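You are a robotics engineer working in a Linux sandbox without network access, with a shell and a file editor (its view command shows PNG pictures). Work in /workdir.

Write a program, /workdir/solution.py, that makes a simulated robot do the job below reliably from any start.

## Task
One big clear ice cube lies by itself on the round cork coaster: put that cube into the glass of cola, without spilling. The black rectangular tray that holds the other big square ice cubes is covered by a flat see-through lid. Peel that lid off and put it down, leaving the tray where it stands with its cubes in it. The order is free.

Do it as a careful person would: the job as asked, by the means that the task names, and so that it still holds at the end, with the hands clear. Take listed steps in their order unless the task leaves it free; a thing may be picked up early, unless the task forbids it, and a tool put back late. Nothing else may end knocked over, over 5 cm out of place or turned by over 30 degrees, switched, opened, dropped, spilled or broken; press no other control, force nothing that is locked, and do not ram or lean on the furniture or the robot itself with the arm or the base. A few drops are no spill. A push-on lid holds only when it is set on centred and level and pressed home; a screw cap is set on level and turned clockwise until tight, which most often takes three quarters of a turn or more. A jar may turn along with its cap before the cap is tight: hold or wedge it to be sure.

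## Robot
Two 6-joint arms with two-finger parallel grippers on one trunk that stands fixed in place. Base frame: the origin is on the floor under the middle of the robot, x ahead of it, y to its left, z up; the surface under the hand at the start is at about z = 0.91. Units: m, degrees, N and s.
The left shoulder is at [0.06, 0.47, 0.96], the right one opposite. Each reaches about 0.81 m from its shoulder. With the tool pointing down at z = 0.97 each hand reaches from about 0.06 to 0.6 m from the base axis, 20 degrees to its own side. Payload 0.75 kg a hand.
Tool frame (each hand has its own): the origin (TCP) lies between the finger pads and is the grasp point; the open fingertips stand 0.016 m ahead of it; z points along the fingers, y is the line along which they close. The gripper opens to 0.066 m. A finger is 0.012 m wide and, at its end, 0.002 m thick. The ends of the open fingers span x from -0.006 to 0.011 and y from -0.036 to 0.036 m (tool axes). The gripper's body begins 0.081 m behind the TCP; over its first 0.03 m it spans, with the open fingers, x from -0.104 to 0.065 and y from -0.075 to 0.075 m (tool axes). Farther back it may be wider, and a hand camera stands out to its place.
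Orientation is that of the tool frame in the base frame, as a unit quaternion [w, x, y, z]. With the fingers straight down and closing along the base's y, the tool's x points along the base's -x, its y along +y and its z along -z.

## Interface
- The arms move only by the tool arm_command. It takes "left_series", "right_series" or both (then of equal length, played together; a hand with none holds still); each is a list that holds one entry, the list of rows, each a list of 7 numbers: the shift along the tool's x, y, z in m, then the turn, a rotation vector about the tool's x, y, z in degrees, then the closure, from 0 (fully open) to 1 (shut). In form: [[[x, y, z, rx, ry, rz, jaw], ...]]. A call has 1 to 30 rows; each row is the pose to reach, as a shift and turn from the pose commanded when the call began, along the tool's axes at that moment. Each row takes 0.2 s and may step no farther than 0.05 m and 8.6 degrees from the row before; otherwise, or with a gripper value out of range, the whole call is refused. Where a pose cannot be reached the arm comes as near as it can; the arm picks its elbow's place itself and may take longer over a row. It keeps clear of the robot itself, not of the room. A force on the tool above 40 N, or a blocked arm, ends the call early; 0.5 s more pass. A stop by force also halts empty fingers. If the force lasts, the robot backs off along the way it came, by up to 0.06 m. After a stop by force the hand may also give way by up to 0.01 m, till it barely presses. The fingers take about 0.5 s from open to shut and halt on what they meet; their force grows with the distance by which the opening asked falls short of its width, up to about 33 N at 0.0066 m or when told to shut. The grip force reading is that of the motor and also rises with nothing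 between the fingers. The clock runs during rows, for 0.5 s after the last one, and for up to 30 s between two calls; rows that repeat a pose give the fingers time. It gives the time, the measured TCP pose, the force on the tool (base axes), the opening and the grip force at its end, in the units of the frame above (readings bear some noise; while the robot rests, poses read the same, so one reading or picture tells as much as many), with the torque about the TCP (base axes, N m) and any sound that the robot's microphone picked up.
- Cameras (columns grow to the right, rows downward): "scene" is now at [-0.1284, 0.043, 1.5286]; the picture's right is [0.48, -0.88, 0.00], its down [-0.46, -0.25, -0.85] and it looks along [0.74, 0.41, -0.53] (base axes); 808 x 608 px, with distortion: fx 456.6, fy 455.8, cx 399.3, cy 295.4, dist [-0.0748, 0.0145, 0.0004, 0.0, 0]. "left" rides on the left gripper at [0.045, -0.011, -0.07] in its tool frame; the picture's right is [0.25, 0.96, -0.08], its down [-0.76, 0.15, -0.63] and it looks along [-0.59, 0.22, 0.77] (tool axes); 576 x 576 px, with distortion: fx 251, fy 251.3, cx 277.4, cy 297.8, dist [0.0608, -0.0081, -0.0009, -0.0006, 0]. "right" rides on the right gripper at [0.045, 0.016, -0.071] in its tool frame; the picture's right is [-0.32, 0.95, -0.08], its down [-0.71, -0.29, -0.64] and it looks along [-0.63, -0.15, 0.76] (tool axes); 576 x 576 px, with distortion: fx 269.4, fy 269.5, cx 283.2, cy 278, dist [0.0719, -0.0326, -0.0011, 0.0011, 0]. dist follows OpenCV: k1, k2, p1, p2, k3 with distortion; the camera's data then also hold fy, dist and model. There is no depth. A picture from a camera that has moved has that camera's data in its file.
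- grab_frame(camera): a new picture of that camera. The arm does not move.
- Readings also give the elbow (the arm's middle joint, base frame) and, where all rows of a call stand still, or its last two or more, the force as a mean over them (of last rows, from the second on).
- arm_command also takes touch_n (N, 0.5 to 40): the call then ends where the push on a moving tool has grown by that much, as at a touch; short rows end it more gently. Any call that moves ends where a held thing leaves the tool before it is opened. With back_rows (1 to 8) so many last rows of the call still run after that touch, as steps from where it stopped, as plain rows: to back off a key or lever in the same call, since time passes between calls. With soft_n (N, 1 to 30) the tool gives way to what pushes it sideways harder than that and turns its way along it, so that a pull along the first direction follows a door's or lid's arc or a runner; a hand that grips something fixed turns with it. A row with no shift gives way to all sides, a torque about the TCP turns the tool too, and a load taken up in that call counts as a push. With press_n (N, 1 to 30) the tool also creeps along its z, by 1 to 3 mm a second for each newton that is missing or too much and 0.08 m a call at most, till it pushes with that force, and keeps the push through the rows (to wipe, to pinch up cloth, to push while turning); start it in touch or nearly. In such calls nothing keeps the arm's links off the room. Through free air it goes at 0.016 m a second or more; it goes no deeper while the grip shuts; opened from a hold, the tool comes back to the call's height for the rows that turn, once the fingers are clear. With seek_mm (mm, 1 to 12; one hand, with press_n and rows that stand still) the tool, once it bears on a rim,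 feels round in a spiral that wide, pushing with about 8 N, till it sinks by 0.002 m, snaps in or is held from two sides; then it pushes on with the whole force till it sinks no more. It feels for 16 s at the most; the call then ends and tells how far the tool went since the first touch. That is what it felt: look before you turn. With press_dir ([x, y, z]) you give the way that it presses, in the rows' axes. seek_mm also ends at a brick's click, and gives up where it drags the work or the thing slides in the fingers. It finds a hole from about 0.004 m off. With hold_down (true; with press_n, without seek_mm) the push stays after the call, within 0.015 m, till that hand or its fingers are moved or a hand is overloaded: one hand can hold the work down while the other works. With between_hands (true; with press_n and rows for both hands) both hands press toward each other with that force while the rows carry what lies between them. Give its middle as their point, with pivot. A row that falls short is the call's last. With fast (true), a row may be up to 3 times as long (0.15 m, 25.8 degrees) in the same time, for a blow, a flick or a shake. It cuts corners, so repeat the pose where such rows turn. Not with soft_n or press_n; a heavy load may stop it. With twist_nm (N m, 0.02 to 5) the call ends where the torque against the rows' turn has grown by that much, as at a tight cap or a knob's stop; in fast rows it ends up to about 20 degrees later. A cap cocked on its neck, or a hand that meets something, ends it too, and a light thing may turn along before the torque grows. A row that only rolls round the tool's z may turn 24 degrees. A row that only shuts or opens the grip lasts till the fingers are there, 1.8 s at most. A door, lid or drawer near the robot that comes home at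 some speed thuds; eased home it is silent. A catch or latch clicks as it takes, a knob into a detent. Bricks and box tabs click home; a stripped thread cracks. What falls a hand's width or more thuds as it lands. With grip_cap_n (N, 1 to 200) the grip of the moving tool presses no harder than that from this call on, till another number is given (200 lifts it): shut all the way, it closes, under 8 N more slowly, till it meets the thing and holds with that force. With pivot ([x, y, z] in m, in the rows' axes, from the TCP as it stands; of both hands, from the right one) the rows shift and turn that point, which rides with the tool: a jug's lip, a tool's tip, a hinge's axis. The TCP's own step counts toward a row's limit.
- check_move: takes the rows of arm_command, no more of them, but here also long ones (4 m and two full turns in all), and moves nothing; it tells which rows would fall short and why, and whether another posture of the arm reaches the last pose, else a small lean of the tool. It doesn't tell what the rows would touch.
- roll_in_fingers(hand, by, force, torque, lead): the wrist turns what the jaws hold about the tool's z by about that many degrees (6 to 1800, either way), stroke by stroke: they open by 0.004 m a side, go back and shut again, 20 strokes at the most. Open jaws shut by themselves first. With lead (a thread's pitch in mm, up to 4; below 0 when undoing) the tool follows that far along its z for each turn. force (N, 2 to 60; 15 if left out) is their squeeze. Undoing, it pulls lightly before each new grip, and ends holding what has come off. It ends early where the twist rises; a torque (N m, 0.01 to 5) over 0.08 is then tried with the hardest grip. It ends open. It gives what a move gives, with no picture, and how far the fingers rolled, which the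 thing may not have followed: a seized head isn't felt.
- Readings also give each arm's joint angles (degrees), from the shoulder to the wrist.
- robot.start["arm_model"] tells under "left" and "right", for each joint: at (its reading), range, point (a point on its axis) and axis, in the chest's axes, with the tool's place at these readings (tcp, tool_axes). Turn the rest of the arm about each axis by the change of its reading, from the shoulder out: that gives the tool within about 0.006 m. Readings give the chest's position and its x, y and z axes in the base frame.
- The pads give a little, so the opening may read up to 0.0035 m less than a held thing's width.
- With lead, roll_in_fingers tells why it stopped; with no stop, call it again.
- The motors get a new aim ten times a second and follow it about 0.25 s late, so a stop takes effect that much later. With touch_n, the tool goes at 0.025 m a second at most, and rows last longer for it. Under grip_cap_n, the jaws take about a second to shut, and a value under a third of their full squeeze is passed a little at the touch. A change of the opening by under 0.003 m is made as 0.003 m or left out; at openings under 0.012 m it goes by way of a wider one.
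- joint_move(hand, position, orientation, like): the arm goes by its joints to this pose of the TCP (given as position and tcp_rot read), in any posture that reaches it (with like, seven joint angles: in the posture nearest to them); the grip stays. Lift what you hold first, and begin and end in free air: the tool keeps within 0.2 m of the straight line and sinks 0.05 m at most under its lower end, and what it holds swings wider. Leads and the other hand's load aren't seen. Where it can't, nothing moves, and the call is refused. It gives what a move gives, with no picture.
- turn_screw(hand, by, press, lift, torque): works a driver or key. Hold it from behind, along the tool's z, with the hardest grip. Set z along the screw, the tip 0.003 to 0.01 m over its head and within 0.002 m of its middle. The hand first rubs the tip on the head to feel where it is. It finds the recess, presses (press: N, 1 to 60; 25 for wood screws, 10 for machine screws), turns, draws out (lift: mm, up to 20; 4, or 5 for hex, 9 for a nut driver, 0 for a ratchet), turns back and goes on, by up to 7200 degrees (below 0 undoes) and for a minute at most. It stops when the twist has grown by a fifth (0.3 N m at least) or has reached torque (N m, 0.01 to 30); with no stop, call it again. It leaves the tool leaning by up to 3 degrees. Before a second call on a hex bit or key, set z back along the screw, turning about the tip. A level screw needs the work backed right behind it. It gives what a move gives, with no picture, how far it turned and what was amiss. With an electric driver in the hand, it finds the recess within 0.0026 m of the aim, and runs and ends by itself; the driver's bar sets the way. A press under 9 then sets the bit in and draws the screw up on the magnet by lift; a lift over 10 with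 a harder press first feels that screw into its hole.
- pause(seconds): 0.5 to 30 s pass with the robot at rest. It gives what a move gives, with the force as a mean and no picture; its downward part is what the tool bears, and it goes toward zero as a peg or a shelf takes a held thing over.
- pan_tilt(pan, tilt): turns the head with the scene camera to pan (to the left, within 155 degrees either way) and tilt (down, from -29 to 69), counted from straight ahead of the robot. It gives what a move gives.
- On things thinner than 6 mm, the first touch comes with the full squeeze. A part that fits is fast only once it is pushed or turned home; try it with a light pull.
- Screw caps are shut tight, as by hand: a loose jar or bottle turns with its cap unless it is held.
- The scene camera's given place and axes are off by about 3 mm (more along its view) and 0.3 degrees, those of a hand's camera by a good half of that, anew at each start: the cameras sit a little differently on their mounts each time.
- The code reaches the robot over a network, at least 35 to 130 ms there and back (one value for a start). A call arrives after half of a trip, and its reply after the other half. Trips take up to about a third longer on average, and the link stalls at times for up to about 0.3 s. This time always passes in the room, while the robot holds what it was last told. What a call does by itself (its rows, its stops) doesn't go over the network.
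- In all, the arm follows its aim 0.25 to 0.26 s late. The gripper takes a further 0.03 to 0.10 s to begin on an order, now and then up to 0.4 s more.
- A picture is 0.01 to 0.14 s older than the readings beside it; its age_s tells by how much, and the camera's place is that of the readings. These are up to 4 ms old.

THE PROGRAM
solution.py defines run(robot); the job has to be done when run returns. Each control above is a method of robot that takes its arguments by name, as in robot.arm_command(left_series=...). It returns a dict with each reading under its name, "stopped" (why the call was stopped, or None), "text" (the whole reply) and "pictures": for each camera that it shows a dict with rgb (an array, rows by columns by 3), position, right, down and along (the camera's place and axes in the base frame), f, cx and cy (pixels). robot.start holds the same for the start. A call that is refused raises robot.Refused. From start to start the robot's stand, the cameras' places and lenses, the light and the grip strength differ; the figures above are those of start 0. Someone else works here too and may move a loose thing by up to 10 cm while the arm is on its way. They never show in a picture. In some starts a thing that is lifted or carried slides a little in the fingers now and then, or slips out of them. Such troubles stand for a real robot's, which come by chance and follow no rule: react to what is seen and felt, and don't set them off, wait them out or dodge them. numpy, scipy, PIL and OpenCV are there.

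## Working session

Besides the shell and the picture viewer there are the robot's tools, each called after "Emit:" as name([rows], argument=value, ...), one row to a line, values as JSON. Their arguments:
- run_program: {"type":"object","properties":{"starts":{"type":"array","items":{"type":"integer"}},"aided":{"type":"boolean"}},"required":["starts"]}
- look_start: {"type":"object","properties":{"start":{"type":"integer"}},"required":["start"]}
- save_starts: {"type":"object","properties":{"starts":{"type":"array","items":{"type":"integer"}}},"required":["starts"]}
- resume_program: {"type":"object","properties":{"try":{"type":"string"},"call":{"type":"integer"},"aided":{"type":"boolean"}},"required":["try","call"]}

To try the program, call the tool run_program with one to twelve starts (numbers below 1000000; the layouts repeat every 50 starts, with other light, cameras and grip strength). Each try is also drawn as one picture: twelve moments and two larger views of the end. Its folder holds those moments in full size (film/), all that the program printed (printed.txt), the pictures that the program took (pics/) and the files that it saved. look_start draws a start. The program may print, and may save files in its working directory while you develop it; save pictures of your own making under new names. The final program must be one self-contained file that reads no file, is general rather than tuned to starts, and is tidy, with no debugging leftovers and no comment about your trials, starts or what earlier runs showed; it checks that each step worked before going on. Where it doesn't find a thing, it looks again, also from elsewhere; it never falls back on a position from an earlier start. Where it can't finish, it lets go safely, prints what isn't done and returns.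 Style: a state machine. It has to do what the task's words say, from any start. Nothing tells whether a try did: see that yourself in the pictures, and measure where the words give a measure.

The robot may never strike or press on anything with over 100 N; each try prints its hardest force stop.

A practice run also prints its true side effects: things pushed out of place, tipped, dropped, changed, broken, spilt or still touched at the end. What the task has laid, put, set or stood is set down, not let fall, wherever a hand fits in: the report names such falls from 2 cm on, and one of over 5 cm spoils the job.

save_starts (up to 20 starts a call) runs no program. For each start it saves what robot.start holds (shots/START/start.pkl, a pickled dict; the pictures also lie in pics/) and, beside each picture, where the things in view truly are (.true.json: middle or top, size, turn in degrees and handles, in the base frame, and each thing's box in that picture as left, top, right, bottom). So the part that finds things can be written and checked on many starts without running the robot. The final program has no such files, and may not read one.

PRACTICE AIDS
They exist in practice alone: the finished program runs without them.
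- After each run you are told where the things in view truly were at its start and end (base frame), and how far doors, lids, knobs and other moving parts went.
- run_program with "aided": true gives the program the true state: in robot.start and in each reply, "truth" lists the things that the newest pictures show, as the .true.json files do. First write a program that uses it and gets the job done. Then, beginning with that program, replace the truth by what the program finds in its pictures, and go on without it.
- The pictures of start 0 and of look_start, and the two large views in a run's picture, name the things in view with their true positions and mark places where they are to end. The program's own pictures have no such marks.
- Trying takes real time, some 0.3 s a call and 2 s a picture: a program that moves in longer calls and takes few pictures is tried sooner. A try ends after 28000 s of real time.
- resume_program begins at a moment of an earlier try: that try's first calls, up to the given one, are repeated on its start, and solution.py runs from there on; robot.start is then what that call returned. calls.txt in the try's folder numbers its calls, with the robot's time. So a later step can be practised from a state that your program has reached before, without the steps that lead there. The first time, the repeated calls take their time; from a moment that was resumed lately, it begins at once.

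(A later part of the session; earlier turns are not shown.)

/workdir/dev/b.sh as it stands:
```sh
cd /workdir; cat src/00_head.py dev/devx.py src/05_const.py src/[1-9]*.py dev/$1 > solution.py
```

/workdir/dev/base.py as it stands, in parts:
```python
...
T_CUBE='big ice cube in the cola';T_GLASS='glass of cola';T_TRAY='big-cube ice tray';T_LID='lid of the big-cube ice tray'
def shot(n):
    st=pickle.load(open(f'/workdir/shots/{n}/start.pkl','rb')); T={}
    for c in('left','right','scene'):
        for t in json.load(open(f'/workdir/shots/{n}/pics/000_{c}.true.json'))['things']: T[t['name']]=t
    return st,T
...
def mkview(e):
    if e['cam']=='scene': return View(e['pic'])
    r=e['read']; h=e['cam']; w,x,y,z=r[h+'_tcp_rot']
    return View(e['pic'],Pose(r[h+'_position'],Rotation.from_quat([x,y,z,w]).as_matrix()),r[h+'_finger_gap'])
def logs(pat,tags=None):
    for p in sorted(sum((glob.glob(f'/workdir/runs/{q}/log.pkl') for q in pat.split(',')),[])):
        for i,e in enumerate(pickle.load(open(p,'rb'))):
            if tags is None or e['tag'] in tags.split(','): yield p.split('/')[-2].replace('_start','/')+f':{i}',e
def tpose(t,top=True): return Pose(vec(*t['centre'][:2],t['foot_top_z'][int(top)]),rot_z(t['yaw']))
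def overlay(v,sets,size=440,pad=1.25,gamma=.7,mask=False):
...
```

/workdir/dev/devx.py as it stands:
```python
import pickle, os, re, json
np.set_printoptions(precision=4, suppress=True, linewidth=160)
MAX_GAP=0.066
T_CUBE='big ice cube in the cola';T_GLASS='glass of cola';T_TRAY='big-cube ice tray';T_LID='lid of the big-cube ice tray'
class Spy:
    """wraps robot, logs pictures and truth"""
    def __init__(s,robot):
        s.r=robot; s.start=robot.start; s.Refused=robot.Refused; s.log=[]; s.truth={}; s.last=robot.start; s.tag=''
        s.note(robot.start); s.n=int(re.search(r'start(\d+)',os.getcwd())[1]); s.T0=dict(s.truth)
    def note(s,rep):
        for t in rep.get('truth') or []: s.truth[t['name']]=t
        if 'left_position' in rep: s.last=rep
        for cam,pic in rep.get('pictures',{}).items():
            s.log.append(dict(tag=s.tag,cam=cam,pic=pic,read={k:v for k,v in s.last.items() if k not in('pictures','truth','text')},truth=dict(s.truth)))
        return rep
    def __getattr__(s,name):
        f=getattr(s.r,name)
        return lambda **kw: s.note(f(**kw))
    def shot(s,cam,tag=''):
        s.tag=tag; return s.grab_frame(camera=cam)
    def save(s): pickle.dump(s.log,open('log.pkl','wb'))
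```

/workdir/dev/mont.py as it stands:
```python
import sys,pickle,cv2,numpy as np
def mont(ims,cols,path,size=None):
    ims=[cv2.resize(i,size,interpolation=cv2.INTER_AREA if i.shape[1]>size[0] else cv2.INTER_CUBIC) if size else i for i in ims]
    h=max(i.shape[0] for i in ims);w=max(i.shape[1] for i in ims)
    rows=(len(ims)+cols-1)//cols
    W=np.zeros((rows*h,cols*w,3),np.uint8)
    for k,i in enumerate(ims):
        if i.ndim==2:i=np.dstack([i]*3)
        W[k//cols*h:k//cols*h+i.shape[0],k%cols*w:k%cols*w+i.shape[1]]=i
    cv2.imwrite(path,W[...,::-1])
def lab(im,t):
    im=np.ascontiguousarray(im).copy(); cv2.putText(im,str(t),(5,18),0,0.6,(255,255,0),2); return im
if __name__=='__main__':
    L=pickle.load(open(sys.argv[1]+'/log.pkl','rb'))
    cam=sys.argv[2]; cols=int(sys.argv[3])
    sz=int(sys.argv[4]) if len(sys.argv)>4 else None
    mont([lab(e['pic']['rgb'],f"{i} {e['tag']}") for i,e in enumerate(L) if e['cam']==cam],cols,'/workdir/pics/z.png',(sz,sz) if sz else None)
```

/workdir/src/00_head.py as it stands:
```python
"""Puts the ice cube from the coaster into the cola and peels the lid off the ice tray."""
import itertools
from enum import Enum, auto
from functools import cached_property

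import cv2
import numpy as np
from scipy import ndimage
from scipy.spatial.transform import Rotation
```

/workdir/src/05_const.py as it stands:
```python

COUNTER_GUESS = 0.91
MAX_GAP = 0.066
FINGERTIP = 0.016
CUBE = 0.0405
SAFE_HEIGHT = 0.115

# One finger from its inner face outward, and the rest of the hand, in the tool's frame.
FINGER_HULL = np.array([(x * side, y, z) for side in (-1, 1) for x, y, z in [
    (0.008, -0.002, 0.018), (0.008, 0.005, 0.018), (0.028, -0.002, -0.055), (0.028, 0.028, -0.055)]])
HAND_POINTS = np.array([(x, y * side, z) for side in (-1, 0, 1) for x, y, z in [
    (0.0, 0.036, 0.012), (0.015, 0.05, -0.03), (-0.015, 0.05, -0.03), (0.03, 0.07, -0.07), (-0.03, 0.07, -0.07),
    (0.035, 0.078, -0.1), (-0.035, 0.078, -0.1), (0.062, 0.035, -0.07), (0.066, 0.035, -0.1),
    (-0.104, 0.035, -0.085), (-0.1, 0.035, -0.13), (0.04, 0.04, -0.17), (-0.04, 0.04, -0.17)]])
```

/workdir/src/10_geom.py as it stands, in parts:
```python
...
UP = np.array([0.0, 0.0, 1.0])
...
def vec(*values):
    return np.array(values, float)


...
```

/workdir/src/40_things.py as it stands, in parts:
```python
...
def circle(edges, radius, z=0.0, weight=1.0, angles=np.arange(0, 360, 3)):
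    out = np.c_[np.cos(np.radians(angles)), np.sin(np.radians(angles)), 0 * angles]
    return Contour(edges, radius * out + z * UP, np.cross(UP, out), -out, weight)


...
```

Emit:
run_program(starts=[251,252,254,256,262,266,269,274], aided=true)

```text
start 251: the program ran to its end; ended at 265 s after 139 calls; force stops 0; side effects: spilled 75 ml or g; something was spilt; picture: runs/029_start251/film.png
truly, at the start (base frame, m): big ice cube in the cola middle [0.433, 0.095, 0.931], turned -89.0 degrees; glass of cola middle [0.446, 0.54, 0.951], turned -75.0 degrees; big-cube ice tray middle [0.53, 0.319, 0.931], turned 6.0 degrees; lid of the big-cube ice tray middle [0.53, 0.319, 0.955], turned 6.0 degrees; kitchen scale tare button middle [0.66, -0.557, 0.924], slid to -0.0 (shut 0.0, open 0.002); coaster middle [0.433, 0.095, 0.908], turned -89.0 degrees
truly, at the end (base frame, m): glass of cola middle [0.438, 0.537, 0.951], turned -88.0 degrees; big-cube ice tray middle [0.515, 0.327, 0.931], turned 8.0 degrees; floor of the far left cell of the big-cube ice tra middle [0.46, 0.345, 0.907], slid to -0.0 (shut 0.0, open 0.03); big ice cube middle [0.468, 0.294, 0.931], turned 8.0 degrees; big ice cube middle [0.513, 0.352, 0.931], turned 8.0 degrees; big ice cube middle [0.519, 0.302, 0.931], turned 8.0 degrees; big ice cube middle [0.564, 0.359, 0.931], turned 8.0 degrees; big ice cube middle [0.57, 0.309, 0.931], turned 8.0 degrees; lid of the big-cube ice tray middle [0.498, 0.706, 0.908], turned 3.0 degrees; kitchen scale tare button middle [0.66, -0.557, 0.924], slid to -0.0 (shut 0.0, open 0.002)
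truly, parts that move: kitchen scale tare button slides from 0 (shut) to 2 (open) mm: -0 at the start, -0 to -0 on the way, -0 at the end; top drawer unit drawer slides from 0 (shut) to 475 (open) mm: 0 at the start, 0 to 0 on the way, 0 at the end; second drawer unit drawer slides from 0 (shut) to 475 (open) mm: 0 at the start, 0 to 0 on the way, 0 at the end; left unit drawer slides from 0 (shut) to 475 (open) mm: 0 at the start, 0 to 0 on the way, 0 at the end; floor of the far left cell of the big-cube ice tra slides from 0 (shut) to 30 (open) mm: -0 at the start, -0 to -0 on the way, -0 at the end; ice bucket handle turns from 93 (shut) to -93 (open) degrees: 93 at the start, 93 to 93 on the way, 93 at the end; window handle turns from 0 (shut) to 90 (open) degrees: 0 at the start, 0 to 0 on the way, 0 at the end

start 252: the program ran to its end; ended at 196 s after 122 calls; force stops 0; side effects: none; picture: runs/029_start252/film.png
truly, at the start (base frame, m): big ice cube in the cola middle [0.468, -0.108, 0.932], turned -96.0 degrees; glass of cola middle [0.51, 0.31, 0.952], turned -91.0 degrees; big-cube ice tray middle [0.573, 0.093, 0.931], turned 0.0 degrees; lid of the big-cube ice tray middle [0.573, 0.093, 0.956], turned 0.0 degrees; lid of the spare ice tray middle [0.664, -0.427, 0.956], turned -86.0 degrees; spare ice tray middle [0.664, -0.427, 0.931], turned -86.0 degrees; coaster middle [0.468, -0.108, 0.909], turned -96.0 degrees
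truly, at the end (base frame, m): big ice cube in the cola middle [0.508, 0.316, 0.956], turned -87.0 degrees; glass of cola middle [0.51, 0.31, 0.952], turned -91.0 degrees; big-cube ice tray middle [0.565, 0.091, 0.931], turned -2.0 degrees; lid of the spare ice tray middle [0.664, -0.427, 0.956], turned -86.0 degrees; spare ice tray middle [0.664, -0.427, 0.931], turned -86.0 degrees; lid of the big-cube ice tray middle [0.651, 0.424, 0.909], turned -28.0 degrees
truly, parts that move: top drawer unit drawer slides from 0 (shut) to 475 (open) mm: 0 at the start, 0 to 0 on the way, 0 at the end; second drawer unit drawer slides from 0 (shut) to 475 (open) mm: 0 at the start, 0 to 0 on the way, 0 at the end; left unit drawer slides from 0 (shut) to 475 (open) mm: 0 at the start, 0 to 0 on the way, 0 at the end; floor of the far left cell of the big-cube ice tra slides from 0 (shut) to 30 (open) mm: -0 at the start, -0 to -0 on the way, -0 at the end; ice bucket handle turns from 93 (shut) to -93 (open) degrees: 93 at the start, 93 to 93 on the way, 93 at the end

start 254: the program ran to its end; ended at 243 s after 137 calls; force stops 0; side effects: none; picture: runs/029_start254/film.png
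truly, at the start (base frame, m): big ice cube in the cola middle [0.392, 0.182, 0.927], turned -90.0 degrees; glass of cola middle [0.458, 0.618, 0.947], turned -82.0 degrees; big-cube ice tray middle [0.508, 0.388, 0.926], turned 3.0 degrees; coaster middle [0.392, 0.182, 0.904], turned -90.0 degrees; lid of the big-cube ice tray middle [0.508, 0.388, 0.951], turned 3.0 degrees; kitchen scale tare button middle [0.591, -0.494, 0.92], slid to -0.0 (shut 0.0, open 0.002); kitchen scale middle [0.674, -0.435, 0.91], turned -87.0 degrees
truly, at the end (base frame, m): big ice cube in the cola middle [0.46, 0.62, 0.951], turned -61.0 degrees; glass of cola middle [0.458, 0.618, 0.947], turned -82.0 degrees; big-cube ice tray middle [0.501, 0.384, 0.926], turned 2.0 degrees; big ice cube middle [0.451, 0.357, 0.926], turned 2.0 degrees; floor of the far left cell of the big-cube ice tra middle [0.448, 0.408, 0.902], slid to -0.0 (shut 0.0, open 0.03); big ice cube middle [0.501, 0.409, 0.926], turned 2.0 degrees; big ice cube middle [0.503, 0.358, 0.926], turned 2.0 degrees; big ice cube middle [0.553, 0.41, 0.926], turned 2.0 degrees; kitchen scale tare button middle [0.591, -0.494, 0.92], slid to -0.0 (shut 0.0, open 0.002); big ice cube middle [0.554, 0.361, 0.926], turned 2.0 degrees; coaster middle [0.392, 0.181, 0.904], turned -90.0 degrees; lid of the big-cube ice tray middle [0.42, 0.78, 0.903], turned 17.0 degrees; kitchen scale middle [0.674, -0.435, 0.91], turned -87.0 degrees
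truly, parts that move: kitchen scale tare button slides from 0 (shut) to 2 (open) mm: -0 at the start, -0 to -0 on the way, -0 at the end; top drawer unit drawer slides from 0 (shut) to 475 (open) mm: 0 at the start, 0 to 0 on the way, 0 at the end; second drawer unit drawer slides from 0 (shut) to 475 (open) mm: 0 at the start, 0 to 0 on the way, 0 at the end; left unit drawer slides from 0 (shut) to 475 (open) mm: 0 at the start, 0 to 0 on the way, 0 at the end; right unit drawer slides from 0 (shut) to 475 (open) mm: 0 at the start, 0 to 0 on the way, 0 at the end; floor of the far left cell of the big-cube ice tra slides from 0 (shut) to 30 (open) mm: -0 at the start, -0 to -0 on the way, -0 at the end; floor of the far middle cell of the big-cube ice t slides from 0 (shut) to 30 (open) mm: -0 at the start, -0 to -0 on the way, -0 at the end; floor of the far right cell of the big-cube ice tr slides from 0 (shut) to 30 (open) mm: -0 at the start, -0 to -0 on the way, -0 at the end

start 256: the program ran to its end; ended at 247 s after 133 calls; force stops 0; side effects: none; picture: runs/029_start256/film.png
truly, at the start (base frame, m): big ice cube in the cola middle [0.458, 0.067, 0.943], turned -116.0 degrees; glass of cola middle [0.574, 0.495, 0.962], turned -104.0 degrees; big-cube ice tray middle [0.606, 0.257, 0.942], turned -7.0 degrees; kitchen scale tare button middle [0.547, -0.628, 0.935], slid to -0.0 (shut 0.0, open 0.002); lid of the big-cube ice tray middle [0.606, 0.257, 0.967], turned -7.0 degrees; coaster middle [0.458, 0.067, 0.919], turned -116.0 degrees; right unit drawer middle [0.488, -0.477, 0.786], slid to 0.0 (shut 0.0, open 0.475); kitchen scale middle [0.639, -0.583, 0.925], turned -97.0 degrees; lid of the spare ice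 tray middle [0.635, -0.27, 0.967], turned -93.0 degrees; spare ice tray middle [0.635, -0.27, 0.942], turned -93.0 degrees
truly, at the end (base frame, m): big ice cube in the cola middle [0.574, 0.497, 0.967], turned -84.0 degrees; glass of cola middle [0.574, 0.495, 0.962], turned -104.0 degrees; big-cube ice tray middle [0.601, 0.254, 0.942], turned -7.0 degrees; kitchen scale tare button middle [0.547, -0.628, 0.935], slid to -0.0 (shut 0.0, open 0.002); floor of the far left cell of the big-cube ice tra middle [0.553, 0.286, 0.918], slid to -0.0 (shut 0.0, open 0.03); right unit drawer middle [0.488, -0.477, 0.786], slid to 0.0 (shut 0.0, open 0.475); big ice cube middle [0.548, 0.235, 0.942], turned -7.0 degrees; kitchen scale middle [0.639, -0.583, 0.925], turned -97.0 degrees; lid of the spare ice tray middle [0.635, -0.27, 0.967], turned -93.0 degrees; big ice cube middle [0.606, 0.279, 0.942], turned -7.0 degrees; spare ice tray middle [0.635, -0.27, 0.942], turned -93.0 degrees
truly, parts that move: kitchen scale tare button slides from 0 (shut) to 2 (open) mm: -0 at the start, -0 to -0 on the way, -0 at the end; right unit drawer slides from 0 (shut) to 475 (open) mm: 0 at the start, 0 to 0 on the way, 0 at the end; top drawer unit drawer slides from 0 (shut) to 475 (open) mm: 0 at the start, 0 to 0 on the way, 0 at the end; second drawer unit drawer slides from 0 (shut) to 475 (open) mm: 0 at the start, 0 to 0 on the way, 0 at the end; left unit drawer slides from 0 (shut) to 475 (open) mm: 0 at the start, 0 to 0 on the way, 0 at the end; floor of the far left cell of the big-cube ice tra slides from 0 (shut) to 30 (open) mm: -0 at the start, -0 to -0 on the way, -0 at the end; floor of the far right cell of the big-cube ice tr slides from 0 (shut) to 30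 (open) mm: -0 at the start, -0 to -0 on the way, -0 at the end; window handle turns from 0 (shut) to 90 (open) degrees: 0 at the start, 0 to 0 on the way, 0 at the end

start 262: the program ran to its end; ended at 376 s after 180 calls; force stops 0; side effects: spilled 75 ml or g; cube tray was pushed out of place; something was spilt; cube tray was moved or tipped; picture: runs/029_start262/film.png
truly, at the start (base frame, m): big ice cube in the cola middle [0.495, 0.106, 0.942], turned -69.0 degrees; glass of cola middle [0.541, 0.52, 0.961], turned -71.0 degrees; big-cube ice tray middle [0.592, 0.327, 0.941], turned 5.0 degrees; lid of the big-cube ice tray middle [0.592, 0.327, 0.965], turned 5.0 degrees; coaster middle [0.495, 0.106, 0.918], turned -69.0 degrees
truly, at the end (base frame, m): glass of cola middle [0.539, 0.524, 0.961], turned -58.0 degrees; big-cube ice tray middle [0.69, 0.336, 0.941], turned -1.0 degrees
truly, parts that move: top drawer unit drawer slides from 0 (shut) to 475 (open) mm: 0 at the start, 0 to 0 on the way, 0 at the end; second drawer unit drawer slides from 0 (shut) to 475 (open) mm: 0 at the start, 0 to 0 on the way, 0 at the end; left unit drawer slides from 0 (shut) to 475 (open) mm: 0 at the start, 0 to 0 on the way, 0 at the end
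CATCH_LID: the lid's lip does not come between the fingers
CATCH_LID: the tray has been moved
CATCH_LID: the lid's lip does not come between the fingers
Not done: the lid is not peeled off and put down.

start 266: the program ran to its end; ended at 294 s after 137 calls; force stops 0; side effects: none; picture: runs/029_start266/film.png
truly, at the start (base frame, m): big ice cube in the cola middle [0.509, 0.412, 0.943], turned -33.0 degrees; glass of cola middle [0.281, 0.795, 0.963], turned -49.0 degrees; big-cube ice tray middle [0.467, 0.649, 0.942], turned 38.0 degrees; coaster middle [0.509, 0.412, 0.919], turned -33.0 degrees; lid of the big-cube ice tray middle [0.467, 0.649, 0.967], turned 38.0 degrees
truly, at the end (base frame, m): big ice cube in the cola middle [0.282, 0.793, 0.967], turned 52.0 degrees; glass of cola middle [0.281, 0.795, 0.963], turned -49.0 degrees; big-cube ice tray middle [0.463, 0.654, 0.942], turned 41.0 degrees; big ice cube middle [0.442, 0.602, 0.942], turned 41.0 degrees; floor of the far left cell of the big-cube ice tra middle [0.408, 0.64, 0.918], slid to -0.0 (shut 0.0, open 0.03); coaster middle [0.509, 0.412, 0.919], turned -33.0 degrees; big ice cube middle [0.481, 0.635, 0.942], turned 41.0 degrees; big ice cube middle [0.448, 0.673, 0.942], turned 41.0 degrees; big ice cube middle [0.519, 0.668, 0.942], turned 41.0 degrees; big ice cube middle [0.487, 0.707, 0.942], turned 41.0 degrees
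truly, parts that move: top drawer unit drawer slides from 0 (shut) to 475 (open) mm: 0 at the start, 0 to 0 on the way, 0 at the end; second drawer unit drawer slides from 0 (shut) to 475 (open) mm: 0 at the start, 0 to 0 on the way, 0 at the end; left unit drawer slides from 0 (shut) to 475 (open) mm: 0 at the start, 0 to 0 on the way, 0 at the end; floor of the far left cell of the big-cube ice tra slides from 0 (shut) to 30 (open) mm: -0 at the start, -0 to -0 on the way, -0 at the end; floor of the far middle cell of the big-cube ice t slides from 0 (shut) to 30 (open) mm: -0 at the start, -0 to -0 on the way, -0 at the end; floor of the far right cell of the big-cube ice tr slides from 0 (shut) to 30 (open) mm: -0 at the start, -0 to -0 on the way, -0 at the end; wall cupboard light button slides from 0 (shut) to 2 (open) mm: -0 at the start, -0 to -0 on the way, -0 at the end; window handle turns from 0 (shut) to 90 (open) degrees: 0 at the start, 0 to 0 on the way, 0 at the end

start 269: the program ran to its end; ended at 131 s after 70 calls; force stops 0; side effects: none; picture: runs/029_start269/film.png
truly, at the start (base frame, m): big ice cube in the cola middle [0.538, -0.059, 0.938], turned -88.0 degrees; glass of cola middle [0.543, 0.367, 0.958], turned -87.0 degrees; big-cube ice tray middle [0.632, 0.146, 0.937], turned 6.0 degrees; lid of the big-cube ice tray middle [0.632, 0.146, 0.962], turned 6.0 degrees
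truly, at the end (base frame, m): big ice cube in the cola middle [0.539, 0.368, 0.962], turned -134.0 degrees; glass of cola middle [0.543, 0.367, 0.958], turned -87.0 degrees; big-cube ice tray middle [0.632, 0.146, 0.937], turned 6.0 degrees
truly, parts that move: top drawer unit drawer slides from 0 (shut) to 475 (open) mm: 0 at the start, 0 to 0 on the way, 0 at the end; second drawer unit drawer slides from 0 (shut) to 475 (open) mm: 0 at the start, 0 to 0 on the way, 0 at the end; left unit drawer slides from 0 (shut) to 475 (open) mm: 0 at the start, 0 to 0 on the way, 0 at the end
CATCH_LID: the tray has been moved
CATCH_LID: the tray has been moved
CATCH_LID: the tray has been moved
Not done: the lid is not peeled off and put down.

start 274: the program ran to its end; ended at 202 s after 123 calls; force stops 0; side effects: none; picture: runs/029_start274/film.png
truly, at the start (base frame, m): big ice cube in the cola middle [0.406, -0.158, 0.928], turned -108.0 degrees; glass of cola middle [0.472, 0.261, 0.948], turned -75.0 degrees; big-cube ice tray middle [0.527, 0.037, 0.927], turned -4.0 degrees; lid of the spare ice tray middle [0.584, -0.488, 0.952], turned -90.0 degrees; lid of the big-cube ice tray middle [0.527, 0.037, 0.952], turned -4.0 degrees; spare ice tray middle [0.584, -0.488, 0.927], turned -90.0 degrees; coaster middle [0.406, -0.158, 0.905], turned -108.0 degrees
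truly, at the end (base frame, m): big ice cube in the cola middle [0.471, 0.258, 0.952], turned -115.0 degrees; glass of cola middle [0.472, 0.261, 0.948], turned -75.0 degrees; big-cube ice tray middle [0.524, 0.041, 0.927], turned -3.0 degrees; lid of the spare ice tray middle [0.584, -0.488, 0.952], turned -90.0 degrees; spare ice tray middle [0.584, -0.488, 0.927], turned -90.0 degrees; coaster middle [0.406, -0.158, 0.905], turned -108.0 degrees; window handle middle [0.55, 0.655, 1.418], turned to 0.0 degrees (shut 0.0, open 90.0)
truly, parts that move: window handle turns from 0 (shut) to 90 (open) degrees: 0 at the start, 0 to 0 on the way, 0 at the end; top drawer unit drawer slides from 0 (shut) to 475 (open) mm: 0 at the start, 0 to 0 on the way, 0 at the end; second drawer unit drawer slides from 0 (shut) to 475 (open) mm: 0 at the start, 0 to 0 on the way, 0 at the end; left unit drawer slides from 0 (shut) to 475 (open) mm: 0 at the start, 0 to 0 on the way, 0 at the end; floor of the far left cell of the big-cube ice tra slides from 0 (shut) to 30 (open) mm: -0 at the start, -0 to -0 on the way, -0 at the end; ice bucket handle turns from 93 (shut) to -93 (open) degrees: 93 at the start, 93 to 93 on the way, 93 at the end
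```

```bash
cd /workdir; for n in 251 262; do echo == $n; grep -E "glass|release" runs/029_start$n/say.txt | head -16| cut -c1-130; done; grep -h "sight glass" runs/029*/say.txt; echo; grep -E "tray|catch" runs/029_start269/say.txt | grep -E "sight|spot|!!!" | cut -c1-130;  grep -E "find_tray|catch" runs/029_start262/say.txt | head -32 | cut -c1-130
```

```text
== 251
   4 choose       spot glass of cola head 0.60 err -1 -3 1 r43.5 #3
  28 find_glass   g40.7 el78 cube in tool -1 -1 13 y-6 t4 lean 1 | cube-rim 30 -65 63
  30 find_glass   g40.7 el78 cube in tool -1 -1 13 y-6 t5 lean 0 | cube-rim 0 -4 73
  30 find_glass   sight glass of cola 0.63 err -0 4 -10 #7
  33 find_glass   g40.7 el86 cube in tool -1 -1 14 y-6 t5 lean 0 | cube-rim 1 4 28
  33 find_glass   sight glass of cola 0.62 err 1 3 -8 #8
  36 release_cube g40.7 el93 cube in tool -1 0 14 y-5 t5 lean 0 | cube-rim 2 4 -17
  38 release_cube g45.1 el93 cube in tool 2 3 39 y-11 t89 lean 0 | cube-rim 0 5 -43
  40 release_cube g45.5 el89 cube in tool 6 -6 67 y-9 t94 lean 0 | cube-rim -2 -5 -43
  42 release_cube g45.5 el83 cube in tool 5 -6 101 y13 t88 lean 0 | cube-rim -2 -4 -42
  44 check_glass  g65.6 el83 cube in tool 6 -1 102 y-31 t88 lean 0 | cube-rim -4 1 -43
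  44 check_glass  ice 2.04
  47 choose       spot glass of cola head 0.35 NO r43.5 #10
== 262
   5 choose       spot glass of cola head 0.64 err 0 3 -1 r43.5 #3
  28 find_glass   g40.6 el52 cube in tool 1 -0 6 y1 t10 lean 5 | cube-rim -5 3 82
  28 find_glass   sight glass of cola 0.67 err 6 -1 -13 #7
  31 find_glass   g40.6 el60 cube in tool 1 -0 6 y0 t10 lean 5 | cube-rim 4 -1 34
  31 find_glass   sight glass of cola 0.67 err 6 0 -10 #8
  34 release_cube g40.6 el69 cube in tool 1 -0 6 y0 t10 lean 5 | cube-rim 5 0 -13
  36 release_cube g45.6 el69 cube in tool 9 1 36 y-19 t10 lean 5 | cube-rim -3 2 -43
  38 release_cube g45.6 el65 cube in tool 4 0 56 y-20 t11 lean 5 | cube-rim 4 2 -39
  40 release_cube g45.6 el58 cube in tool 9 -3 98 y39 t2 lean 5 | cube-rim 1 -2 -44
  42 check_glass  g65.5 el58 cube in tool 13 -8 98 y-11 t7 lean 5 | cube-rim -2 -7 -44
  42 check_glass  ice 2.28
  46 choose       spot glass of cola head 0.45 NO r43.5 #10
 174 choose       spot glass of cola head 0.37 NO r43.5 #21
 247 choose       spot glass of cola head 0.45 NO r43.5 #29
  30 find_glass   sight glass of cola 0.63 err -0 4 -10 #7
  33 find_glass   sight glass of cola 0.62 err 1 3 -8 #8
  35 find_glass   sight glass of cola 0.58 err 3 2 -9 #8
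  38 find_glass   sight glass of cola 0.61 err 3 1 -5 #9
  40 find_glass   sight glass of cola 0.67 err 1 -1 -12 #11
  42 find_glass   sight glass of cola 0.64 err 2 -1 -10 #12
  28 find_glass   sight glass of cola 0.67 err 0 6 -12 #7
  30 find_glass   sight glass of cola 0.65 err 2 2 -8 #8
  28 find_glass   sight glass of cola 0.67 err 6 -1 -13 #7
  31 find_glass   sight glass of cola 0.67 err 6 0 -10 #8
  28 find_glass   sight glass of cola 0.62 err 6 -9 -13 #7
  30 find_glass   sight glass of cola 0.65 err 6 -6 -11 #8
  32 find_glass   sight glass of cola 0.58 err 6 -6 -9 #7
  34 find_glass   sight glass of cola 0.58 err 4 -4 -7 #8
  33 find_glass   sight glass of cola 0.63 err 0 2 -11 #7
  36 find_glass   sight glass of cola 0.60 err 1 1 -7 #8

   5 choose       spot ice tray head 0.56 err 13 3 -6 r0.0 #3
  48 choose       spot ice tray head 0.56 err 14 3 -6 r0.0 #10
  61 find_tray    sight ice tray 0.50 err 45 -8 -6 #11
  64 catch_lid    sight ice tray 0.46 err 46 -3 -4 #13
  66 catch_lid    sight ice tray 0.54 err -6 -5 -4 #14
  66 catch_lid    !!! Setback('the tray has been moved')
  76 choose       spot ice tray head 0.56 err 15 3 -7 r0.0 #15
  87 find_tray    sight ice tray 0.50 err 46 -7 -7 #16
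  90 catch_lid    sight ice tray 0.45 err 47 -3 -5 #18
  91 catch_lid    sight ice tray 0.55 err -6 -4 -4 #19
  91 catch_lid    !!! Setback('the tray has been moved')
 102 choose       spot ice tray head 0.55 err 15 3 -6 r0.0 #20
 112 find_tray    sight ice tray 0.50 err 46 -8 -7 #21
 115 catch_lid    sight ice tray 0.45 err 46 -3 -4 #23
 117 catch_lid    sight ice tray 0.55 err -6 -5 -4 #24
 117 catch_lid    !!! Setback('the tray has been moved')
  57 find_tray    g65.5 el112 tip -108 -148 74 | tray 0 0 -25 y0 t0 [-51 -0] | lid 0 0 -1 y0 t0 [-4 2]
  59 find_tray    g65.5 el112 tip -91 -203 64 | tray 0 0 -25 y0 t0 [-51 -0] | lid 0 0 -1 y0 t0 [-4 2]
  59 find_tray    sight ice tray 0.65 err -1 -3 -3 #11
  62 catch_lid    g65.5 el116 tip -119 -0 46 | tray 0 0 -25 y0 t0 [-51 -0] | lid 0 0 -1 y0 t0 [-4 2]
  62 catch_lid    sight ice tray 0.59 err -0 -1 -2 #13
  64 catch_lid    g65.5 el121 tip -111 0 -5 | tray 0 0 -25 y0 t0 [-51 -0] | lid 0 0 -1 y0 t0 [-4 2]
  64 catch_lid    sight ice tray 0.57 err 1 -0 -4 #14
  67 catch_lid    g29.5 el123 tip -100 -0 -15 | tray 0 0 -25 y0 t0 [-51 -0] | lid 0 0 -1 y0 t0 [-4 2]
  69 catch_lid    g30.0 el119 tip -81 -2 -16 | tray 0 1 -25 y0 t0 [-51 -0] | lid 0 1 -1 y0 t0 [-4 2]
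  76 catch_lid    g30.0 el116 tip -80 0 9 | tray 3 1 -20 y0 t4 [-51 12] | lid 5 1 6 y0 t4 [-4 15]
  78 catch_lid    g30.0 el116 tip -80 0 11 | tray 3 1 -19 y0 t5 [-51 13] | lid 5 2 6 y0 t5 [-4 17]
  80 catch_lid    g30.0 el115 tip -69 -1 7 | tray 14 1 -21 y0 t3 [-51 9] | lid 15 1 4 y0 t3 [-4 13]
  82 catch_lid    g7.7 el117 tip -68 1 10 | tray 15 1 -20 y0 t4 [-51 12] | lid 17 2 6 y0 t4 [-4 15]
  83 catch_lid    g29.5 el115 tip -66 -0 10 | tray 13 1 -25 y0 t0 [-51 -0] | lid 16 2 6 y0 t2 [-5 17]
  86 catch_lid    g29.5 el122 tip -104 0 5 | tray 13 1 -25 y0 t0 [-51 -0] | lid 16 2 -0 y0 t2 [-5 6]
  88 catch_lid    g65.5 el116 tip -121 -2 46 | tray 13 1 -25 y0 t0 [-51 -0] | lid 16 2 -0 y0 t2 [-5 6]
  88 catch_lid    sight ice tray 0.52 err 1 -1 -2 #15
  90 catch_lid    g65.5 el118 tip -112 -0 -5 | tray 13 1 -25 y0 t0 [-51 -0] | lid 16 2 -0 y0 t2 [-5 6]
  90 catch_lid    sight ice tray 0.46 err 1 0 -3 #16
  92 catch_lid    g29.5 el119 tip -100 0 -14 | tray 13 1 -25 y0 t0 [-51 -0] | lid 16 2 -0 y0 t2 [-5 6]
  95 catch_lid    g30.0 el115 tip -78 -1 -17 | tray 14 2 -25 y0 t0 [-51 -0] | lid 17 2 -0 y0 t2 [-5 6]
 101 catch_lid    g29.5 el112 tip -77 0 15 | tray 20 2 -25 y-1 t0 [-51 -0] | lid 22 2 -0 y-1 t2 [-5 6]
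 103 catch_lid    g29.5 el112 tip -77 0 16 | tray 20 2 -25 y-1 t0 [-51 -0] | lid 22 2 -0 y-1 t2 [-5 6]
 105 catch_lid    g29.5 el111 tip -66 -0 10 | tray 20 2 -25 y-1 t0 [-51 -0] | lid 22 2 -0 y-1 t2 [-5 6]
 107 catch_lid    g0.0 el113 tip -65 -0 17 | tray 20 2 -25 y-1 t0 [-51 -0] | lid 22 2 -0 y-1 t2 [-5 6]
 108 catch_lid    g30.0 el111 tip -66 0 10 | tray 20 2 -25 y-1 t0 [-51 -0] | lid 22 2 -0 y-1 t2 [-5 6]
 111 catch_lid    g30.0 el118 tip -105 0 5 | tray 20 2 -25 y-1 t0 [-51 -0] | lid 22 2 -0 y-1 t2 [-5 6]
 113 catch_lid    g66.0 el112 tip -120 0 45 | tray 20 2 -25 y-1 t0 [-51 -0] | lid 22 2 -0 y-1 t2 [-5 6]
 113 catch_lid    sight ice tray 0.51 err 2 -4 -5 #17
 115 catch_lid    g66.0 el116 tip -112 0 -6 | tray 20 2 -25 y-1 t0 [-51 -0] | lid 22 2 -0 y-1 t2 [-5 6]
 115 catch_lid    sight ice tray 0.51 err -0 0 0 #18
 118 catch_lid    g30.0 el118 tip -100 -0 -14 | tray 20 2 -25 y-1 t0 [-51 -0] | lid 22 2 -0 y-1 t2 [-5 6]
```

```bash
cd /workdir && cat > dev/t29.py <<'E'
exec(open('/workdir/dev/base.py').read())
ims=[]
for run in sys.argv[1].split(','):
    last=None
    for n,e in logs(run):
        g=e['truth'].get(T_GLASS); c=e['truth'].get(T_CUBE)
        s=f"{g['centre']} {g['yaw']} {g['tilt']} cube {c['centre']} {c['yaw']} {c['tilt']}"
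        if s!=last and int(n.split(':')[1])<22: print(n,e['tag'],e['read']['time'],s)
        last=s
        if e['tag'] in('check_glass',) or (e['cam']=='scene' and e['tag'] in('choose','retire') and len(ims)%4):
            v=mkview(e); ims.append(lab(overlay(v,[(tpose(g)@circle('',.0435,-.03).points,None)],360,2.4),n))
    print(g)
mont(ims,4,Z)
E
python3 dev/t29.py 029_start262,029_start251
```

```text
029/262:0  0.0 [0.541, 0.52, 0.961] -71.0 0 cube [0.495, 0.106, 0.942] -69.0 0
029/262:7 find_glass 28.5 [0.541, 0.52, 0.961] -71.0 0 cube [0.536, 0.523, 1.089] 7.0 10
029/262:8 find_glass 30.9 [0.541, 0.52, 0.961] -71.0 0 cube [0.545, 0.519, 1.041] 6.0 10
029/262:9 check_glass 42.5 [0.542, 0.519, 0.961] -71.0 0 cube [0.54, 0.519, 0.96] -7.0 8
029/262:10 choose 46.5 [0.542, 0.518, 0.961] -71.0 0 cube [0.543, 0.515, 0.959] -23.0 11
029/262:11 find_tray 59.2 [0.542, 0.518, 0.961] -71.0 0 cube [0.543, 0.516, 0.96] 155.0 11
029/262:13 catch_lid 62.2 [0.542, 0.518, 0.961] -70.0 0 cube [0.543, 0.516, 0.96] 155.0 11
029/262:15 catch_lid 87.9 [0.542, 0.518, 0.961] -69.0 0 cube [0.543, 0.516, 0.96] 155.0 11
029/262:17 catch_lid 113.1 [0.543, 0.519, 0.961] -68.0 0 cube [0.543, 0.516, 0.96] 155.0 11
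029/262:19 catch_lid 138.5 [0.543, 0.52, 0.961] -63.0 0 cube [0.543, 0.516, 0.96] 155.0 11
029/262:20 catch_lid 141.0 [0.543, 0.52, 0.961] -62.0 0 cube [0.543, 0.516, 0.96] 155.0 11
029/262:21 choose 173.5 [0.541, 0.523, 0.961] -58.0 0 cube [0.543, 0.516, 0.96] 155.0 11
{'name': 'glass of cola', 'centre': [0.539, 0.524, 0.961], 'size': [0.087, 0.087, 0.092], 'yaw': -58.0, 'tilt': 0, 'foot_top_z': [0.915, 1.007]}
029/251:0  0.0 [0.446, 0.54, 0.951] -75.0 0 cube [0.433, 0.095, 0.931] -89.0 0
029/251:7 find_glass 30.3 [0.446, 0.54, 0.951] -75.0 0 cube [0.446, 0.536, 1.07] 4.0 5
029/251:8 find_glass 32.6 [0.446, 0.54, 0.951] -75.0 0 cube [0.447, 0.544, 1.025] 5.0 5
029/251:9 check_glass 43.5 [0.445, 0.54, 0.951] -75.0 0 cube [0.446, 0.543, 0.952] 75.0 87
029/251:10 choose 46.6 [0.445, 0.54, 0.951] -75.0 0 cube [0.446, 0.541, 0.949] 82.0 86
029/251:11 find_tray 59.7 [0.444, 0.54, 0.951] -77.0 0 cube [0.449, 0.538, 0.948] 103.0 86
029/251:13 catch_lid 62.6 [0.444, 0.539, 0.951] -77.0 0 cube [0.449, 0.538, 0.948] 103.0 86
029/251:15 peel_lid 81.3 [0.443, 0.538, 0.951] -80.0 0 cube [0.449, 0.538, 0.948] 103.0 86
029/251:16 peel_lid 84.2 [0.442, 0.538, 0.951] -81.0 0 cube [0.449, 0.538, 0.948] 103.0 86
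029/251:18 peel_lid 86.9 [0.442, 0.537, 0.951] -81.0 0 cube [0.449, 0.538, 0.948] 103.0 86
029/251:19 peel_lid 86.9 [0.442, 0.538, 0.951] -81.0 0 cube [0.449, 0.538, 0.948] 103.0 86
029/251:20 peel_lid 89.5 [0.442, 0.537, 0.951] -82.0 0 cube [0.449, 0.538, 0.948] 103.0 86
{'name': 'glass of cola', 'centre': [0.438, 0.537, 0.951], 'size': [0.087, 0.087, 0.092], 'yaw': -88.0, 'tilt': 0, 'foot_top_z': [0.905, 0.997]}
```

View /workdir/pics/z.png

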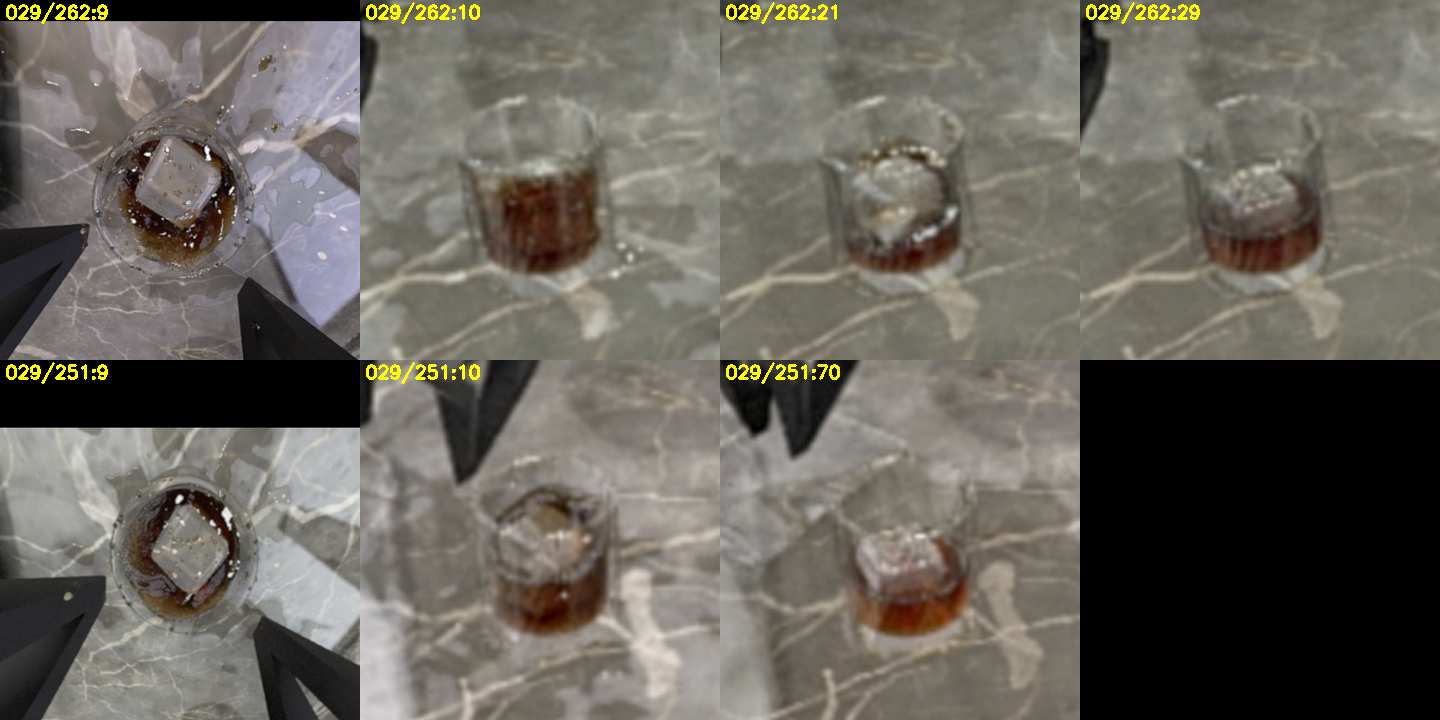

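```bash
cd /workdir && for d in runs/028* runs/029*; do echo $d; grep -E "release|check_glass  g" $d/say.txt | cut -c1-5,18-130; done 2>/dev/null; for d in runs/026*; do echo $d; tail -4 $d/say.txt | cut -c1-140; done; grep -n -i -E "sound|hear|thud|splash" runs/029_start251/calls.txt | head; sed -n 14,24p runs/029_start251/calls.txt | cut -c1-200
```

```text
runs/028_start250
  33  g40.5 el88 cube in tool -1 -1 10 y2 t4 lean 0 | cube-rim 2 4 -14
  35  g45.5 el88 cube in tool -1 -4 39 y-5 t4 lean 0 | cube-rim 3 -1 -43
  37  g45.5 el84 cube in tool 6 -3 69 y-6 t2 lean 0 | cube-rim -3 -1 -45
  39  g45.5 el77 cube in tool 4 -1 105 y28 t3 lean 0 | cube-rim -1 2 -46
  41  g65.5 el77 cube in tool 8 3 107 y-43 t12 lean 0 | cube-rim -5 5 -48
runs/028_start253
  36  g40.5 el66 cube in tool 1 2 18 y-0 t17 lean 20 | cube-rim 5 3 -11
  38  g45.3 el66 cube in tool 13 -3 47 y-7 t95 lean 20 | cube-rim 3 -3 -42
  40  g45.5 el62 cube in tool 20 -4 69 y-8 t95 lean 20 | cube-rim 3 -3 -42
  41  g45.5 el58 cube in tool 22 -4 102 y-8 t95 lean 20 | cube-rim 3 -3 -42
  43  g65.5 el58 cube in tool 22 -5 102 y-8 t95 lean 20 | cube-rim 3 -3 -42
runs/028_start265
  36  g40.5 el71 cube in tool -4 1 18 y-1 t53 lean 5 | cube-rim 4 -2 -18
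  38  g45.4 el71 cube in tool 0 -6 42 y43 t93 lean 5 | cube-rim -1 -7 -42
  40  g45.4 el67 cube in tool 3 -6 66 y42 t93 lean 5 | cube-rim -2 -7 -42
  42  g45.4 el60 cube in tool 3 -6 97 y42 t93 lean 5 | cube-rim -2 -7 -42
  43  g65.4 el60 cube in tool 4 -5 102 y42 t93 lean 5 | cube-rim -2 -7 -42
runs/029_start251
  36  g40.7 el93 cube in tool -1 0 14 y-5 t5 lean 0 | cube-rim 2 4 -17
  38  g45.1 el93 cube in tool 2 3 39 y-11 t89 lean 0 | cube-rim 0 5 -43
  40  g45.5 el89 cube in tool 6 -6 67 y-9 t94 lean 0 | cube-rim -2 -5 -43
  42  g45.5 el83 cube in tool 5 -6 101 y13 t88 lean 0 | cube-rim -2 -4 -42
  44  g65.6 el83 cube in tool 6 -1 102 y-31 t88 lean 0 | cube-rim -4 1 -43
runs/029_start252
  41  g40.5 el67 cube in tool -3 -1 10 y1 t25 lean 0 | cube-rim 5 0 -11
  44  g45.5 el67 cube in tool 6 2 41 y21 t92 lean 0 | cube-rim -2 6 -42
  46  g45.5 el62 cube in tool 6 3 69 y22 t94 lean 0 | cube-rim -2 6 -42
  48  g45.5 el54 cube in tool 7 3 102 y22 t94 lean 0 | cube-rim -2 6 -42
  51  g65.6 el54 cube in tool 6 2 101 y22 t94 lean 0 | cube-rim -2 6 -42
runs/029_start254
  45  g40.6 el85 cube in tool 2 1 11 y2 t4 lean 0 | cube-rim 1 -1 -13
  49  g45.5 el85 cube in tool -2 5 40 y9 t8 lean 0 | cube-rim 3 4 -42
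  51  g45.5 el81 cube in tool -1 4 64 y9 t8 lean 0 | cube-rim 2 2 -42
  53  g45.5 el75 cube in tool -1 5 101 y9 t8 lean 0 | cube-rim 2 2 -42
  54  g65.5 el75 cube in tool -1 4 101 y9 t8 lean 0 | cube-rim 2 2 -42
runs/029_start256
  34  g40.6 el66 cube in tool -0 1 15 y-2 t6 lean 10 | cube-rim 2 3 -13
  36  g45.6 el66 cube in tool 6 2 44 y3 t7 lean 10 | cube-rim 1 4 -43
  38  g45.6 el61 cube in tool 11 1 67 y3 t8 lean 10 | cube-rim 0 2 -42
  40  g45.6 el55 cube in tool 11 1 98 y3 t8 lean 10 | cube-rim 0 2 -42
  42  g65.5 el55 cube in tool 11 1 98 y3 t8 lean 10 | cube-rim 0 2 -42
runs/029_start262
  34  g40.6 el69 cube in tool 1 -0 6 y0 t10 lean 5 | cube-rim 5 0 -13
  36  g45.6 el69 cube in tool 9 1 36 y-19 t10 lean 5 | cube-rim -3 2 -43
  38  g45.6 el65 cube in tool 4 0 56 y-20 t11 lean 5 | cube-rim 4 2 -39
  40  g45.6 el58 cube in tool 9 -3 98 y39 t2 lean 5 | cube-rim 1 -2 -44
  42  g65.5 el58 cube in tool 13 -8 98 y-11 t7 lean 5 | cube-rim -2 -7 -44
runs/029_start266
  34  g40.6 el92 cube in tool -1 9 13 y1 t4 lean 0 | cube-rim -2 0 -19
  36  g45.5 el92 cube in tool -3 5 36 y-2 t7 lean 0 | cube-rim 2 -1 -42
  38  g45.5 el88 cube in tool 0 5 63 y-2 t7 lean 0 | cube-rim 1 -2 -42
  40  g45.5 el81 cube in tool 1 4 98 y-2 t7 lean 0 | cube-rim 1 -2 -42
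  42  g65.3 el81 cube in tool 1 5 98 y-2 t7 lean 0 | cube-rim 1 -2 -42
runs/029_start269
  37  g40.6 el66 cube in tool 7 2 30 y3 t56 lean 5 | cube-rim -1 0 -31
  40  g45.5 el66 cube in tool 11 2 42 y-24 t93 lean 5 | cube-rim -4 1 -43
  42  g45.5 el61 cube in tool 14 3 69 y-31 t94 lean 6 | cube-rim -4 1 -42
  43  g45.5 el54 cube in tool 14 2 99 y-31 t94 lean 5 | cube-rim -4 1 -42
  45  g65.5 el54 cube in tool 13 2 99 y-31 t94 lean 5 | cube-rim -4 1 -42
runs/029_start274
  38  g40.5 el74 cube in tool -2 -1 13 y-1 t56 lean 0 | cube-rim 3 0 -13
  42  g45.5 el74 cube in tool -0 -5 43 y2 t93 lean 0 | cube-rim -1 -4 -43
  44  g45.5 el69 cube in tool -1 -5 67 y2 t94 lean 0 | cube-rim -1 -3 -42
  45  g45.5 el62 cube in tool -0 -5 101 y2 t94 lean 0 | cube-rim -1 -3 -42
  48  g65.5 el62 cube in tool -0 -4 101 y2 t94 lean 0 | cube-rim -1 -3 -42
runs/026_start116
z-0.000  t27 g40.7 5.7N cube in tool 1 1 22 y0 t1 | cube-rim -1 2 -4 glass 0 0 0 t0 F -0 -0 6
open     t29 g45.6 0.1N cube in tool 18 3 56 y0 t6 | cube-rim -1 4 -42 glass 0 0 0 t0 F 1 3 2
out      t32 g45.6 0.1N cube in tool 33 2 112 y0 t8 | cube-rim -1 3 -42 glass 0 0 0 t0 F 2 1 -8
end      t38 g65.7 0.1N cube in tool 33 2 112 y0 t8 | cube-rim -1 3 -42 glass 0 0 0 t0 F 0 1 2
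runs/026_start16
z-0.020  t33 g40.7 5.6N cube in tool 1 -1 22 y0 t1 | cube-rim 0 0 -23 glass 0 -1 0 t0 F 2 5 9
open     t40 g41.8 0.1N cube in tool 1 -1 41 y2 t8 | cube-rim 0 1 -42 glass 0 -1 0 t1 F -1 3 9
out      t43 g45.6 0.1N cube in tool 1 -3 103 y2 t7 | cube-rim 2 0 -42 glass -1 -2 0 t0 F -7 -10 -7
end      t49 g65.7 0.1N cube in tool 1 -3 103 y2 t7 | cube-rim 2 0 -42 glass -1 -2 0 t0 F -1 -2 -2
runs/026_start166
z0.010   t28 g40.6 9.8N cube in tool 5 -2 22 y-1 t10 | cube-rim 1 -2 3 glass 0 0 0 t0 F -2 0 7
open     t29 g45.5 0.0N cube in tool 41 -1 50 y22 t18 | cube-rim -2 -6 -43 glass 0 0 0 t0 F -3 -4 1
out      t32 g45.5 0.0N cube in tool 63 0 100 y22 t7 | cube-rim -5 -6 -42 glass 0 0 0 t0 F 1 3 -9
end      t38 g65.3 0.0N cube in tool 63 0 100 y22 t7 | cube-rim -5 -6 -42 glass 0 0 0 t0 F 1 1 0
runs/026_start216
z-0.015  t31 g39.9 32.8N cube in tool 5 1 29 y-1 t47 | cube-rim -3 -3 -27 glass 0 0 0 t0 F 2 3 6
open     t33 g45.9 0.0N cube in tool 6 -2 45 y25 t96 | cube-rim 0 -6 -43 glass -1 0 0 t0 F -1 -2 3
out      t36 g45.9 0.1N cube in tool 3 -2 105 y-37 t94 | cube-rim 1 -5 -42 glass -1 0 0 t0 F -8 -12 -7
end      t42 g66.0 0.1N cube in tool 3 -2 104 y-37 t94 | cube-rim 1 -5 -42 glass -1 0 0 t0 F -2 -4 -3
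runs/026_start66
z-0.010  t30 g40.8 5.8N cube in tool -1 -3 19 y0 t4 | cube-rim 2 -1 -9 glass 0 0 0 t0 F 2 2 6
open     t31 g45.6 0.1N cube in tool 7 -1 53 y14 t8 | cube-rim -4 -7 -43 glass 0 0 0 t0 F -0 -0 5
out      t34 g45.6 0.1N cube in tool 8 -1 111 y15 t7 | cube-rim -4 -7 -42 glass 0 0 0 t0 F -9 -13 -8
end      t40 g65.6 0.2N cube in tool 8 -0 111 y15 t7 | cube-rim -4 -7 -42 glass 0 0 0 t0 F -3 -6 -4
14 28.4 s arm_command
15 30.3 s arm_command
16 30.4 s grab_frame
17 32.6 s arm_command
18 32.6 s grab_frame
19 35.8 s arm_command
20 38.2 s arm_command
21 40.4 s arm_command
22 42.0 s arm_command
23 43.5 s arm_command
24 43.6 s grab_frame
```

```bash
cd /workdir && cat > dev/r1.py <<'E'
def run(robot):
    r=Spy(robot); f=lambda v:' '.join(f'{x:.0f}' for x in np.ravel(v))
    def say(t):
        c=r.truth[T_CUBE]; g=r.truth[T_GLASS]
        print(f"{r.last['time']:.1f} {t} g{r.last['left_finger_gap']*1000:.1f} {r.last['left_gripper_force']}N cube-rim {f((vec(*c['centre'])-g['centre']-UP*.046)*1000)} y{c['yaw']} t{c['tilt']} glass {g['centre']} {g['yaw']}",file=open('say.txt','a'))
    def grip(gap,n=1,**k): r.arm_command(left_series=[[[0,0,0,0,0,0,1-gap/.066]]*n],**k)
    r.shot('left','a'); say('start')
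    grip(.046); say('open')
    for i in range(11):
        r.shot('left','a'); say('')
        if i>4: r.pause(seconds=.5)
    r.save()
E
sh dev/b.sh r1.py
```

```text
(no output)
```

Emit:
resume_program(try="029_start251", call=19, aided=true)

```text
start 251: the program ran to its end; ended at 44 s after 19 calls; force stops 0; side effects: spilled 13 ml or g; cola glass is still touched; something was spilt; picture: runs/030_start251/film.png
truly, at the start (base frame, m): big ice cube in the cola middle [0.433, 0.095, 0.931], turned -89.0 degrees; glass of cola middle [0.446, 0.54, 0.951], turned -75.0 degrees; big-cube ice tray middle [0.53, 0.319, 0.931], turned 6.0 degrees; lid of the big-cube ice tray middle [0.53, 0.319, 0.955], turned 6.0 degrees; kitchen scale tare button middle [0.66, -0.557, 0.924], slid to -0.0 (shut 0.0, open 0.002); coaster middle [0.433, 0.095, 0.908], turned -89.0 degrees
truly, at the end (base frame, m): big ice cube in the cola middle [0.451, 0.54, 0.954], turned -154.0 degrees; glass of cola middle [0.445, 0.54, 0.951], turned -75.0 degrees; big-cube ice tray middle [0.53, 0.319, 0.931], turned 6.0 degrees; left unit drawer middle [0.465, 0.637, 0.775], slid to 0.0 (shut 0.0, open 0.475); lid of the big-cube ice tray middle [0.53, 0.319, 0.955], turned 6.0 degrees; kitchen scale tare button middle [0.66, -0.557, 0.924], slid to -0.0 (shut 0.0, open 0.002)
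truly, parts that move: kitchen scale tare button slides from 0 (shut) to 2 (open) mm: -0 at the start, -0 to -0 on the way, -0 at the end; top drawer unit drawer slides from 0 (shut) to 475 (open) mm: 0 at the start, 0 to 0 on the way, 0 at the end; second drawer unit drawer slides from 0 (shut) to 475 (open) mm: 0 at the start, 0 to 0 on the way, 0 at the end; left unit drawer slides from 0 (shut) to 475 (open) mm: 0 at the start, 0 to 0 on the way, 0 at the end
```

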